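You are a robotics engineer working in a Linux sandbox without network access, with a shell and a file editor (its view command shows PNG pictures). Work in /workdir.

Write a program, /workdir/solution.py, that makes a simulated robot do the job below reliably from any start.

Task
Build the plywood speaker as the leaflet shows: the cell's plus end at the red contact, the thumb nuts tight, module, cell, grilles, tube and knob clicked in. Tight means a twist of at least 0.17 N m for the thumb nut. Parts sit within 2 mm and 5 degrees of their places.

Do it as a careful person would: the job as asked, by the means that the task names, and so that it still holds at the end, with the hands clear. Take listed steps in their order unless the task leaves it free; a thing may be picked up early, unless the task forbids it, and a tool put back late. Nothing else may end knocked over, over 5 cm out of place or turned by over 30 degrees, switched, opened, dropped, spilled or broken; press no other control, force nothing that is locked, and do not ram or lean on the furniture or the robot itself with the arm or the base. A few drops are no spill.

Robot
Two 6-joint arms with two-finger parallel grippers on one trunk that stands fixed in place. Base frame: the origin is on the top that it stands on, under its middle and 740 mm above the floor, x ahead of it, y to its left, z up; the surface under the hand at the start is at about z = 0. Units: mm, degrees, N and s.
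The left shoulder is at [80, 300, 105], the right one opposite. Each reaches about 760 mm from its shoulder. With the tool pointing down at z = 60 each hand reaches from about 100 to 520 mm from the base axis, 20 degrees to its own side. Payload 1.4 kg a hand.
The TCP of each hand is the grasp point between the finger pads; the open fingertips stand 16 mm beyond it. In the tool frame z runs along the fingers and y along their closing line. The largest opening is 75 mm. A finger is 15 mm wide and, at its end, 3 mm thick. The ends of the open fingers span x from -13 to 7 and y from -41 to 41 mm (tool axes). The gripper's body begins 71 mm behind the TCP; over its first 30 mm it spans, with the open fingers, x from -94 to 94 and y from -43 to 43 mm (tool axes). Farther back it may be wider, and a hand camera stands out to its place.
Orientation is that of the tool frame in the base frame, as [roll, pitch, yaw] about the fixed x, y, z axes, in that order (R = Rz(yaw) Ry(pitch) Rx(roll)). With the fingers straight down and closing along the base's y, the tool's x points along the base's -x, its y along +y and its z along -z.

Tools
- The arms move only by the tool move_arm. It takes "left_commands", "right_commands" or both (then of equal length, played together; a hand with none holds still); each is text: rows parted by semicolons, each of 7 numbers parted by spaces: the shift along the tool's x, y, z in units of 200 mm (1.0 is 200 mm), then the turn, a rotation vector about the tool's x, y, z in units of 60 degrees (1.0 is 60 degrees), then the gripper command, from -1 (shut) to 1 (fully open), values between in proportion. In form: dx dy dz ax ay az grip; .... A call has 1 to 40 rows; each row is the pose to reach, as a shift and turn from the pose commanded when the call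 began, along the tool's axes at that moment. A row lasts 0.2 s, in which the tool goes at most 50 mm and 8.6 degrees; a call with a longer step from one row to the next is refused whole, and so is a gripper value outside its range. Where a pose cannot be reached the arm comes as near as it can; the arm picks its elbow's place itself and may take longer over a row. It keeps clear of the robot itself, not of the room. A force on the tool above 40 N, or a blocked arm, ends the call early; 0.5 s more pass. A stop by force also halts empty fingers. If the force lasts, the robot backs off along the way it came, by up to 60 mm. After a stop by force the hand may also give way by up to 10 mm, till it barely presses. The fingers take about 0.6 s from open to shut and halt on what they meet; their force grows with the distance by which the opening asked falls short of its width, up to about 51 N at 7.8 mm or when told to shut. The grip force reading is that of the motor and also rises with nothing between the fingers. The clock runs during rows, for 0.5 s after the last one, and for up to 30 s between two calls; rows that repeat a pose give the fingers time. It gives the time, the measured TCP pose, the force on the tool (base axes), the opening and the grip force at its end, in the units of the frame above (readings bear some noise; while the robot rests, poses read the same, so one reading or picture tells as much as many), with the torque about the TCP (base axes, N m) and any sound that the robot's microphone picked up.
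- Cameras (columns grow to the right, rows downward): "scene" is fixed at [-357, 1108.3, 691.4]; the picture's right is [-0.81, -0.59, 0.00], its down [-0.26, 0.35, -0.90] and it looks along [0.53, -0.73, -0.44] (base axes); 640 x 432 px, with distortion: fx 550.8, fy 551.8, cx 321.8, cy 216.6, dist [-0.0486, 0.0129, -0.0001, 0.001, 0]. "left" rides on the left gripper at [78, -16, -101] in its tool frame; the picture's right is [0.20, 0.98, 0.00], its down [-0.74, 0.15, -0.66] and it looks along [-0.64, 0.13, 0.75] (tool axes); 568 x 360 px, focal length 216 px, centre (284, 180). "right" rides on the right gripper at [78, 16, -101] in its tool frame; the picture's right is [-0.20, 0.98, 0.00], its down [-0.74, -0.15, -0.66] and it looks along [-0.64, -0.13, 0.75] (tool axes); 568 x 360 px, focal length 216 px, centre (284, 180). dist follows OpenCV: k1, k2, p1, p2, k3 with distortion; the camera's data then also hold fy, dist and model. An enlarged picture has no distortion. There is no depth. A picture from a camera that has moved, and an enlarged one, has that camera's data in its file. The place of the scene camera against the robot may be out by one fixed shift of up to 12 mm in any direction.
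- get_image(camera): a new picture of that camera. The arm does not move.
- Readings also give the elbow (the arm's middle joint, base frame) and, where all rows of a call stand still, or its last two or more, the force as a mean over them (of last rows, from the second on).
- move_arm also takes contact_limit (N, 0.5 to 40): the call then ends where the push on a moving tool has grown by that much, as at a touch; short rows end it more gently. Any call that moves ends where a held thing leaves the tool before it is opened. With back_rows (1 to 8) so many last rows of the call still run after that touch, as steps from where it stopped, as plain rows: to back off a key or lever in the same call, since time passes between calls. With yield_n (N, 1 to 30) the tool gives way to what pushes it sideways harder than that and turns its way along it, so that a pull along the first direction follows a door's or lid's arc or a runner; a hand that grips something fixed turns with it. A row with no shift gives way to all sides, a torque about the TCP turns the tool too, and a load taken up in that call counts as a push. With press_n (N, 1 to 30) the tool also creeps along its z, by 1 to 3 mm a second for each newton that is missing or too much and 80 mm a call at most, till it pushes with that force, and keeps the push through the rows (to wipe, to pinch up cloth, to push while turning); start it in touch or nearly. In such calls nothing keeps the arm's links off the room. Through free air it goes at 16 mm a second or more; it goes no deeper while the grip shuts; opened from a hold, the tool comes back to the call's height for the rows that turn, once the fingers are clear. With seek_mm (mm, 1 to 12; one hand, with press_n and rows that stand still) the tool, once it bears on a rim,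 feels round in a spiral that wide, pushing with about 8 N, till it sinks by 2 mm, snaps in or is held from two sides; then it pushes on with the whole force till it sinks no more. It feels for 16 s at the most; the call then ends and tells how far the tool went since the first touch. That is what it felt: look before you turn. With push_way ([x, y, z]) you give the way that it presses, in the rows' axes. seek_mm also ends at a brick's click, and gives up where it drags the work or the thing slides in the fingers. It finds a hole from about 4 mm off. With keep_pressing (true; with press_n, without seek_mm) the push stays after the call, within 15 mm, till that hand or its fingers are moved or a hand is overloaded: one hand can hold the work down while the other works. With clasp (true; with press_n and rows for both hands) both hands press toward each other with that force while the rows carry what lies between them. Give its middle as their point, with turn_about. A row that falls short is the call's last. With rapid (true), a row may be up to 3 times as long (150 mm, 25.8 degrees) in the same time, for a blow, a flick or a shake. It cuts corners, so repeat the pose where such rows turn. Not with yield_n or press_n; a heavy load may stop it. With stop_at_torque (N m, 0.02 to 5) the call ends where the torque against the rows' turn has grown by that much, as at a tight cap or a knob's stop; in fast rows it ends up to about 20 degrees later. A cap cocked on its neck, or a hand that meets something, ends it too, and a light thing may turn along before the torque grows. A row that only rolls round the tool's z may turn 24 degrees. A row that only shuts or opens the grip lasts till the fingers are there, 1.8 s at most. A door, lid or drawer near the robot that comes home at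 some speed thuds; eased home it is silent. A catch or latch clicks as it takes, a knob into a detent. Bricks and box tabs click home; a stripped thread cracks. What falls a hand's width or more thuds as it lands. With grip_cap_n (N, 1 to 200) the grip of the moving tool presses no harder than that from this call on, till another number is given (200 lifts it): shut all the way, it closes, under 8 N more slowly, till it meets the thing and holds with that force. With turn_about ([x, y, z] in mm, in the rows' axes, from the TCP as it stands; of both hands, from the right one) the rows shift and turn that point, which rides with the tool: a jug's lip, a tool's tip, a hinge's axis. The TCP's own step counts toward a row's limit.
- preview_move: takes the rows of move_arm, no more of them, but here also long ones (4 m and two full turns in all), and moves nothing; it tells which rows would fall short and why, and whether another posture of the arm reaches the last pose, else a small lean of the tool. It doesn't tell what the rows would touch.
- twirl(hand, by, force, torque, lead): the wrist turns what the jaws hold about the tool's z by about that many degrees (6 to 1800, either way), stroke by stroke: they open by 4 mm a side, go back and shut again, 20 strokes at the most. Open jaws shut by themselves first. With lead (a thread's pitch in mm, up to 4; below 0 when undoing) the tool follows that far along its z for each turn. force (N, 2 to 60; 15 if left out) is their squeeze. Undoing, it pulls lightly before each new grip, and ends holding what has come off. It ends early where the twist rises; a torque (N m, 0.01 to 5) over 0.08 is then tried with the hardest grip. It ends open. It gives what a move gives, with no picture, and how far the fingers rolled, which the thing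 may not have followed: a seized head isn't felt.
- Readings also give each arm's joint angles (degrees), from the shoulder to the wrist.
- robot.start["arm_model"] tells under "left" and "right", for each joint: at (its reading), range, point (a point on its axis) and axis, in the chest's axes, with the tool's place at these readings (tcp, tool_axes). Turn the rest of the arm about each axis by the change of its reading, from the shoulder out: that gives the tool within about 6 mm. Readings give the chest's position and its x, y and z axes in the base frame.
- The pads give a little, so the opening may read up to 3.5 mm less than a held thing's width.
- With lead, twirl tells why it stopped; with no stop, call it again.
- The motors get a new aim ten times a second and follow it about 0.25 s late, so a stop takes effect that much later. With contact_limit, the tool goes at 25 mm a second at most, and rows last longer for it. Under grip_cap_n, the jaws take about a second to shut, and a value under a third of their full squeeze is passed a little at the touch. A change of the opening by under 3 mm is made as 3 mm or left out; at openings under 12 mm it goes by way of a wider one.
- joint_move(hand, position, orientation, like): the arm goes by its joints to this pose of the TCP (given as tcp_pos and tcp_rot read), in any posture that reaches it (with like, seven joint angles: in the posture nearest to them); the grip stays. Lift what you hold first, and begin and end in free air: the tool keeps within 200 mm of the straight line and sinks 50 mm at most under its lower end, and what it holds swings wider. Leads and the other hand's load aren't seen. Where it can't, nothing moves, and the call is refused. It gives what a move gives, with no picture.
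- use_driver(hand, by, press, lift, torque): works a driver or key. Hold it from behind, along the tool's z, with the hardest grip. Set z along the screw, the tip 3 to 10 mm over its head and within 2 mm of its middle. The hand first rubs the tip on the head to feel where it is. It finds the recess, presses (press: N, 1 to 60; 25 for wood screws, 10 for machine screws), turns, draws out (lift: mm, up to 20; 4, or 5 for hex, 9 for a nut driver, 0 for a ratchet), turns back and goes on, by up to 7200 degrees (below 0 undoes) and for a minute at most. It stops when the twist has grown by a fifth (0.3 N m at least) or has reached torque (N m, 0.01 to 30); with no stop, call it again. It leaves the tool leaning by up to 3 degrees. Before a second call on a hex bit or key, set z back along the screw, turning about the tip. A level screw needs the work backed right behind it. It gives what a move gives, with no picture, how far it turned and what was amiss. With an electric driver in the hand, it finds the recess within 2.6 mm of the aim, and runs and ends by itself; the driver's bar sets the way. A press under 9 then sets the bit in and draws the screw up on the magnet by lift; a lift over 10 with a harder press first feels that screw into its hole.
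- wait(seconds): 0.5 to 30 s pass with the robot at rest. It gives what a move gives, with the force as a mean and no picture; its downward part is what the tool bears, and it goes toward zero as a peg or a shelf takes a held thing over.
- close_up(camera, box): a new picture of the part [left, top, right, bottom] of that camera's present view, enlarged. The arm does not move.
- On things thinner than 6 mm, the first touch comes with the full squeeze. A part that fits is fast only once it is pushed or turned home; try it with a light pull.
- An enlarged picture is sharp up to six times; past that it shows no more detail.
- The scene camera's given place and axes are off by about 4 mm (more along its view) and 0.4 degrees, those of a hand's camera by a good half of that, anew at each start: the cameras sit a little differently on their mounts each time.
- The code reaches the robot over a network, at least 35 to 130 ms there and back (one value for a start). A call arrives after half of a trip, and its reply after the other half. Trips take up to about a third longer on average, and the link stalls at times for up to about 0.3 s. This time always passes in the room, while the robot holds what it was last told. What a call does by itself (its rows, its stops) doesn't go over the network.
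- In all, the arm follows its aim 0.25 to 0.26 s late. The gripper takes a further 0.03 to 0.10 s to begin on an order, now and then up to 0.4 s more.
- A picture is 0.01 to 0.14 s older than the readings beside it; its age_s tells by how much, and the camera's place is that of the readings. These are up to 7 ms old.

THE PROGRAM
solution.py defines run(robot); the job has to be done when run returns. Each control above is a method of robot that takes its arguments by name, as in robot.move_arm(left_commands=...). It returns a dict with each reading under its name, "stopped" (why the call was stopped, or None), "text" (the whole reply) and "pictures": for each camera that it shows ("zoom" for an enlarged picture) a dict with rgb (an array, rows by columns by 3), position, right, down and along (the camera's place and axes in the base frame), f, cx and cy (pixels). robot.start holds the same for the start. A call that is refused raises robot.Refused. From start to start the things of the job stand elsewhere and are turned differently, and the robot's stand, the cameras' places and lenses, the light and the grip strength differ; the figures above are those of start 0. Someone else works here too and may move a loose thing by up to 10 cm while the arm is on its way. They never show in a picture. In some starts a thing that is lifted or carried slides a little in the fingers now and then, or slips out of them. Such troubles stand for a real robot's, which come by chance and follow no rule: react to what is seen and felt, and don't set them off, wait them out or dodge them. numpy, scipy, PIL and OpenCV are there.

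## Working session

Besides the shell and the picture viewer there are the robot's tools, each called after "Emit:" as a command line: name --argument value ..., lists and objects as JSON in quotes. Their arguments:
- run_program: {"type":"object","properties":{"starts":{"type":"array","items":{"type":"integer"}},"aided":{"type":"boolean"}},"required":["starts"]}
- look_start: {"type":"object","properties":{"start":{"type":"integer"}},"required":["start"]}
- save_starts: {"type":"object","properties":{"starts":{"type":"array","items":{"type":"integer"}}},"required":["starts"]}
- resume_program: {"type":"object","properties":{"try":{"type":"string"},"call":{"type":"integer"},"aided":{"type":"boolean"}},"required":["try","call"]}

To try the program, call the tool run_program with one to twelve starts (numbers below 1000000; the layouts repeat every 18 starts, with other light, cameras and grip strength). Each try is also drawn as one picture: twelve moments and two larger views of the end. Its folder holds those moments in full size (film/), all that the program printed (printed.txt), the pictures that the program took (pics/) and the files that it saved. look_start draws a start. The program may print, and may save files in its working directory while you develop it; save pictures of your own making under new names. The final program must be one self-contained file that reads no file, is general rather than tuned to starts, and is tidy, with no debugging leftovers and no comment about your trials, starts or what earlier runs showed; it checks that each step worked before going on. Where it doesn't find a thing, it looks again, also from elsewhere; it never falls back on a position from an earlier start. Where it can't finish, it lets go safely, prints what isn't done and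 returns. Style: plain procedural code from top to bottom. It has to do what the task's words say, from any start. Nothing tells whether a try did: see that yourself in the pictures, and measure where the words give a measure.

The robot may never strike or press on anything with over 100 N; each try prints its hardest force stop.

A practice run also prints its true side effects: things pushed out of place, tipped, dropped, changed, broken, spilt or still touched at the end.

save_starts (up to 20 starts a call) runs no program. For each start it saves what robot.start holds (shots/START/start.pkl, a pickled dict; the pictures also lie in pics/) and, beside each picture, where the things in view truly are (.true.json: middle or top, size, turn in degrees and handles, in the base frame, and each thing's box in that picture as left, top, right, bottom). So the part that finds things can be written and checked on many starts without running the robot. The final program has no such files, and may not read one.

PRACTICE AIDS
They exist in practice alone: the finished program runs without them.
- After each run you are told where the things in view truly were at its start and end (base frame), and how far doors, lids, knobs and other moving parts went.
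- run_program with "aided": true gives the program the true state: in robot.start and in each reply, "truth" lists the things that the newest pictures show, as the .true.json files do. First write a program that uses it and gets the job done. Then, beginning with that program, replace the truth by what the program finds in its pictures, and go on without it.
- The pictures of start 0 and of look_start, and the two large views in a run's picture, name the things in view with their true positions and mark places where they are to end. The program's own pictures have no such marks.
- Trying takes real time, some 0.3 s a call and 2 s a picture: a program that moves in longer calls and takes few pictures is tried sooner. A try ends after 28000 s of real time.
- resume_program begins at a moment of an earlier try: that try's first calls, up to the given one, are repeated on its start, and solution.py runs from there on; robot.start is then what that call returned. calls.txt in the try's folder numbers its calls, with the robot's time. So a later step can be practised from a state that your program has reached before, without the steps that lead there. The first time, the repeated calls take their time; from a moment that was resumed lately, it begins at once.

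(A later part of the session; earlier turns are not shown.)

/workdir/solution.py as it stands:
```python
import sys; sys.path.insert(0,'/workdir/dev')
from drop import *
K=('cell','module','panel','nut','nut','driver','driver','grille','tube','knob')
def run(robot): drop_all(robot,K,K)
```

```bash
cd /workdir; wc -l src/*.py; cat dev/build.py; cat dev/wrap.sh
```

```text
    21 src/s00_head.py
    70 src/s10_geom.py
   108 src/s20_arm.py
   240 src/s30_fit.py
    94 src/s35_filter.py
   151 src/s40_shapes.py
   148 src/s45_colours.py
   283 src/s50_move.py
   250 src/s60_see.py
   184 src/s65_survey.py
   166 src/s70_plan.py
   296 src/s75_handle.py
    46 src/s77_pass.py
    86 src/s78_search.py
   229 src/s80_fit_in.py
   142 src/s85_nuts.py
   170 src/s90_run.py
  2684 total
# concatenates src/s*.py into solution.py
import glob
text = "\n\n".join(open(f).read().strip("\n") + "\n" for f in sorted(glob.glob('/workdir/src/s*.py')))
open('/workdir/solution.py', 'w').write(text)
compile(text, 'solution.py', 'exec')
print(len(text.split("\n")), 'lines', len(text), 'bytes')
#!/bin/bash
# usage: wrap.sh 'ARGS for go(robot, ...)' ['extra python before']
printf "import sys; sys.path.insert(0,'/workdir/dev')\nfrom harness import *\n%s\ndef run(robot): go(robot%s)\n" "$2" "$1" > /workdir/solution.py
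```

```bash
cd /workdir; cat src/s70_plan.py; cat dev/t_cab.py
```

```text
# ---------------------------------------------------------------- choosing grips

def grips(points, lead, width, turns=(0,), tilts=(0, -15, 15, -30, 30), frame=np.eye(3), cost=0):
    """Tool poses in a thing's frame that have one of the points lead mm beyond the TCP."""
    return [SimpleNamespace(pose=pose(frame, point) @ tool((0, 0, 0), turn, tilt) @ shift(z=-lead), width=width,
                            cost=cost + abs(tilt) / 20 + norm(np.subtract(point, points[0])) / 10 * (len(points) > 2))
            for point in points for turn in turns for tilt in tilts]


STEEP = [side * tilt for tilt in (46, 56, 66, 90, 120, 135, 150, 178) for side in (-1, 1)]
SWAY = {"driver": (11, 22), "grille": (11, 22), "knob": (11, 22), "nut": (8, 16), "tube": (7, 14)}
GRIPS = {
    "cabinet": grips([(0, -49, -7), (0, 49, -7)], 9, 6, (0, 180), (0, -15, 15)),
    "cell": grips([(0, 0, 0), (0, 0, -20), (0, 0, 20)], 11, 18, (0, 180), (0, -8, 8, -16, 16, -30, 30), ry(-90))
    + grips([(0, 0, 0), (0, 0, -20), (0, 0, 20)], 13.2, 18, (0, 180), (0, -10, 10), ry(-90), cost=8)
    + grips([(0, 0, 0)], 12, 65, (90, 270), (0,), ry(-90)),
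    "module": grips([(-1.5, 0, 8.5)], 12.5, 12.8, (0,), (0, 15)) + grips([(1, 0, 8.5)], 12.5, 12.8, (180,), (0, -13, 15))
    + grips([(0, 0, 28)], 11, 6, range(0, 360, 45), (0, -15, 15), cost=9),
    "partition": grips([(0, 0, -8)], 10, 4, (90,))
    + [grip for end in (-1, 1) for lead, tilts in ((13.9, (0,)), (14.6, (-12, 12)))
       for grip in grips([(0, y * end, -22.85) for y in (36, 26, 16)], lead, 45.7, (90 * end,), tilts, ry(90))],
    "panel": grips([(0, -19.6, -2.5)], 13, 64.8, (0, 180), (0, -12, 12))
    + grips([(0, -19.6, -2.5)], 14.5, 64.8, (0, 180), (1,)),
    "nut": grips([(0, 0, -5)], 10, 21.6) + grips([(0, 0, -5)], 12, 21.6, tilts=STEEP),
    "driver": grips([(0, 0, -3)], 13.8, 52, tilts=(0,)) + grips([(0, 0, -3)], 9, 52, tilts=np.r_[-95:-19:15, 20:96:15])
    + grips([(0, 0, -28)], 11, 32, tilts=STEEP[6:]),
    "grille": grips([(0, 0, -5)], 12.5, 59, tilts=(0,)) + grips([(0, 0, -5)], 13.8, 59, tilts=(-18, 18)),
    "tube": grips([(0, 0, -3.5)], 15, 30, tilts=(0,)) + grips([(0, 0, -3.5)], 15.5, 30, tilts=(-15, 15))
    + grips([(0, 0, -3.5)], 12, 30, tilts=STEEP[:8]) + grips([(0, 0, -20)], 11, 22.4, tilts=STEEP[8:]),
    "knob": grips([(0, 0, -7)], 11, 22) + grips([(0, 0, -7)], 12, 22, tilts=STEEP),
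}


def alike(kind):
    """The turns about its own z that leave a thing as it was."""
    period = KINDS[kind][1] or (5 if kind == "cell" else 10)
    return np.array([pose(rz(a)) for a in range(0, 360, period)])


def best_pose(arm, solids, poses, gap, lift, shunned=()):
    """The cost and the best of these tool poses, each to be reached from lift mm above it."""
    q, above = joints_for(arm, poses), joints_for(arm, shift(z=lift) @ poses)
    margin = np.minimum(room(q), room(above))
    lean = np.degrees(np.arccos(np.clip(-poses[:, 2, 2], -1, 1)))
    costs = lean / 8 + np.maximum(16 - margin, 0) / 3 + np.abs(q[:, 5]) / 100
    costs += sum(6 * (norm(q - failed, axis=1) < 25) for failed in shunned)
    costs[(margin < 2.5) | (lean > 50)] = np.inf
    order, points, best = np.argsort(costs), hand_points(gap), (np.inf, None)
    line_of_sight = np.linspace([6, 0, 2], arm.mount[:3, 3], 14)
    for batch in np.array_split(order, len(order) // 6 + 1):
        if costs[batch[0]] >= best[0]:
            break
        totals = costs[batch] + np.maximum(6 - clearances(solids, shift(z=6) @ poses[batch], points, 8), 0)
        totals[clearances(solids, poses[batch], points, 8) < -0.5] = np.inf
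        totals += np.clip(6 - clearances(solids, poses[batch], line_of_sight, 8, 0), 0, 7)
        own = np.array([min(own_gap(arm.hand, joints[k], points) for joints in (q, above)) for k in batch])
        totals += np.where(own < 1, np.inf, np.maximum(15 - own, 0) ** 2 / 12)
        if totals.min() < best[0]:
            best = (totals.min(), poses[batch[totals.argmin()]])
    return best


def ways_to_grip(w, thing, places, lift, keys=None):
    """For each hand and grip that suit the thing at one of these poses: the cost and the tool's pose."""
    solids, ways = obstacles(w, [thing]), {}
    poses = (np.array(places)[:, None] @ alike(thing.kind)).reshape(-1, 4, 4)
    for hand, k in keys or itertools.product(SIDE, range(len(GRIPS[thing.kind]))):
        grip = GRIPS[thing.kind][k]
        cost, T = best_pose(w.arms[hand], solids, poses @ grip.pose, grip.width + 4, lift, thing.shunned)
        if cost < np.inf:
            ways[hand, k] = (cost + grip.cost, T)
    return ways


def way_to_put(w, thing, places, lift):
    """The cost, and the pose to give the thing in the hand, for putting it at one of these poses."""
    arm = w.arms[thing.frame]
    poses = (np.array(places)[:, None] @ alike(thing.kind)).reshape(-1, 4, 4) @ inv(thing.pose)
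    cost, T = best_pose(arm, obstacles(w), poses, arm.gap + 7, lift, thing.shunned)
    return cost, None if T is None else T @ thing.pose


def free_gap(solids, kind, T):
    """How far a thing at pose T stays from all that stands higher than the mat."""
    shape = SHAPES[kind]
    points = np.vstack([shape["points"][::2]] + shape["corners"])
    placed = apply(T, points)
    lowest = placed[:, 2].min()
    points = np.vstack([placed, np.c_[placed[:, :2], np.full(len(placed), lowest + 3)]]) - T[:3, 3]
    tall = [solid for solid in solids if solid[1][2] > lowest + 3]
    return clearances(tall, shift(*T[:3, 3])[None], points, 30, 0)[0]


def resting_places(w, thing, near, rest):
    """Free spots on the mat where the thing may be set down between two grips, the nearest first."""
    board, solids = w.marks["board"].pose, obstacles(w, [thing])
    tilt, height = rest
    if thing.kind == "cabinet":
        spots, yaws, least = np.mgrid[-150:-89:20, -80:81:40], range(0, 360, 15), 8
    else:
        spots, yaws, least = np.mgrid[-120:121:30, -315:316:35], range(0, 360, 45) if tilt or KINDS[thing.kind][1] else (0,), 16
    spots = sorted(spots.reshape(2, -1).T, key=lambda spot: norm(apply(board, [*spot, 0])[:2] - near[:2]))
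    for x, y in spots:
        for yaw in yaws:
            T = board @ pose(tipped(thing.kind, yaw, tilt), (x, y, height))
            if free_gap(solids, thing.kind, T) > least:
                yield T


def swayed(kind, T):
    """Poses near T from which the thing settles to T when it is let go."""
    corners, tilts = np.vstack(SHAPES[kind]["corners"]), SWAY.get(kind, ())
    poses = [pose(rz(a) @ ry(tilt) @ rz(-a) @ T[:3, :3], T[:3, 3]) for a in range(0, 360, 30) for tilt in tilts]
    poses += [T @ pose(ry(30))] if kind in ("driver", "tube") and abs(T[2, 2]) < 0.5 else []
    return [T] + [shift(z=apply(T, corners)[:, 2].min() - apply(U, corners)[:, 2].min()) @ U for U in poses]


def plans_by_a_stop(w, thing, takes, puts, near):
    """Plans that set the thing down upright on its way, to be taken anew as its place needs it."""
    plans = []
    for stop in itertools.islice(resting_places(w, thing, near, mat_rests(thing.kind)[0]), 150):
        second = min([way[0] + puts[key][0] for key, way in ways_to_grip(w, thing, [stop], 12, puts).items()], default=0)
        if second:
            stops = swayed(thing.kind, stop)
            plans += [(takes[key][0] + way[0] + second + 10, key, stops)
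                      for key, way in ways_to_grip(w, thing, stops, 12, takes).items()]
        if len({id(plan[2]) for plan in plans}) > 11:
            break
    return plans


def plans_to_better(w, thing, takes, rest):
    """Plans that only get the thing to this way of resting, at a spot where it is easier to take."""
    here, plans = pose_of(w, thing), []
    near = np.array([300, np.clip(here[1, 3], -200, 200)])
    for stop in itertools.islice(resting_places(w, thing, near, rest), 0, 330, 3):
        ways = ways_to_grip(w, thing, swayed(thing.kind, stop), 12, takes) if norm(stop - here) > 15 else {}
        onward = ways_to_grip(w, thing, [stop], 12) if ways else {}
        rest_of_way = min([way[0] + 20 * GRIPS[thing.kind][key[1]].cost for key, way in onward.items()], default=999)
        plans += [(takes[key][0] + way[0] + rest_of_way, key, swayed(thing.kind, stop)) for key, way in ways.items()]
        if len({id(plan[2]) for plan in plans}) > 11:
            break
    return plans


def plan_move(w, thing, goals, lift):
    """The hand, grip and tool pose for taking a thing, and the poses of a stop on its way if it needs one."""
    here = pose_of(w, thing)
    takes = ways_to_grip(w, thing, [here], 12)
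    puts = ways_to_grip(w, thing, goals, lift)
    if not takes:
        raise Gone(thing)
    if not puts:
        raise Trouble(f"no grip reaches the {thing.kind}'s place")
    plans = [(takes[key][0] + puts[key][0], key, None) for key in takes if key in puts]
    if thing.kind == "partition":
        plans = plans or [(way[0], key, None) for key, way in takes.items()]
    elif min([plan[0] for plan in plans], default=np.inf) > 14:
        plans += plans_by_a_stop(w, thing, takes, puts, (here[:3, 3] + goals[0][:3, 3]) / 2)
    for rest in sorted(mat_rests(thing.kind)):
        if not plans and rest[0] < angle_between(here[:3, 2], [0, 0, 1]) + 15:
            plans = plans_to_better(w, thing, takes, rest)
    if not plans:
        raise Trouble(f"no way to take the {thing.kind} to its place")
    cost, key, stops = min(plans, key=lambda plan: plan[0])
    return SimpleNamespace(hand=key[0], grip=GRIPS[thing.kind][key[1]], tool=takes[key][1], stops=stops, cost=cost)
from t_plan import *
def chain(w,tag):
    cab=w.marks['cabinet']; s='%s yaw %.0f (%.0f,%.0f)'%(tag,heading(cab.pose[:3,0]),*cab.pose[:2,3]); B=w.marks['board'].pose
    for _ in range(4):
        goal=cabinet_place(w); off=to_vector(inv(goal)@cab.pose)
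        if abs(off[0]) < 20 and -6 < off[1] < 12 and norm(off[3:5]) < 1.5 and abs(off[5]) < 4: break
        try: p=plan_move(w,cab,[goal],15)
        except Trouble as e: s+=' X'; break
        arm=w.arms[p.hand]; arm.gap=6; arm.q=joints_for(arm,p.tool); set_pose(w,cab,cab.pose,p.hand); arm.held=cab; arm.q=raised(arm,arm.q,24)
        c,T=way_to_put(w,cab,p.stops or [goal],10); t0=time.time(); lack,way=way_to(w,p.hand,raised(arm,joints_for(arm,T@inv(cab.pose)),18))
        s+=' | %s%.0f -> %s yaw %.0f lack %.0f n%d %.1fs'%(p.hand[0],p.cost,apply(inv(B),T[:3,3])[:2].round(),heading(T[:3,0]),lack,len(way),time.time()-t0)
        arm.held=None; cab.frame='base'; cab.pose=T
    print(s,flush=True)
for a in sys.argv[1:]:
    chain(world(int(a)) if a.isdigit() else pickle.load(open(f'/workdir/runs/{a}/state_survey.pkl','rb'))[0],a)
```

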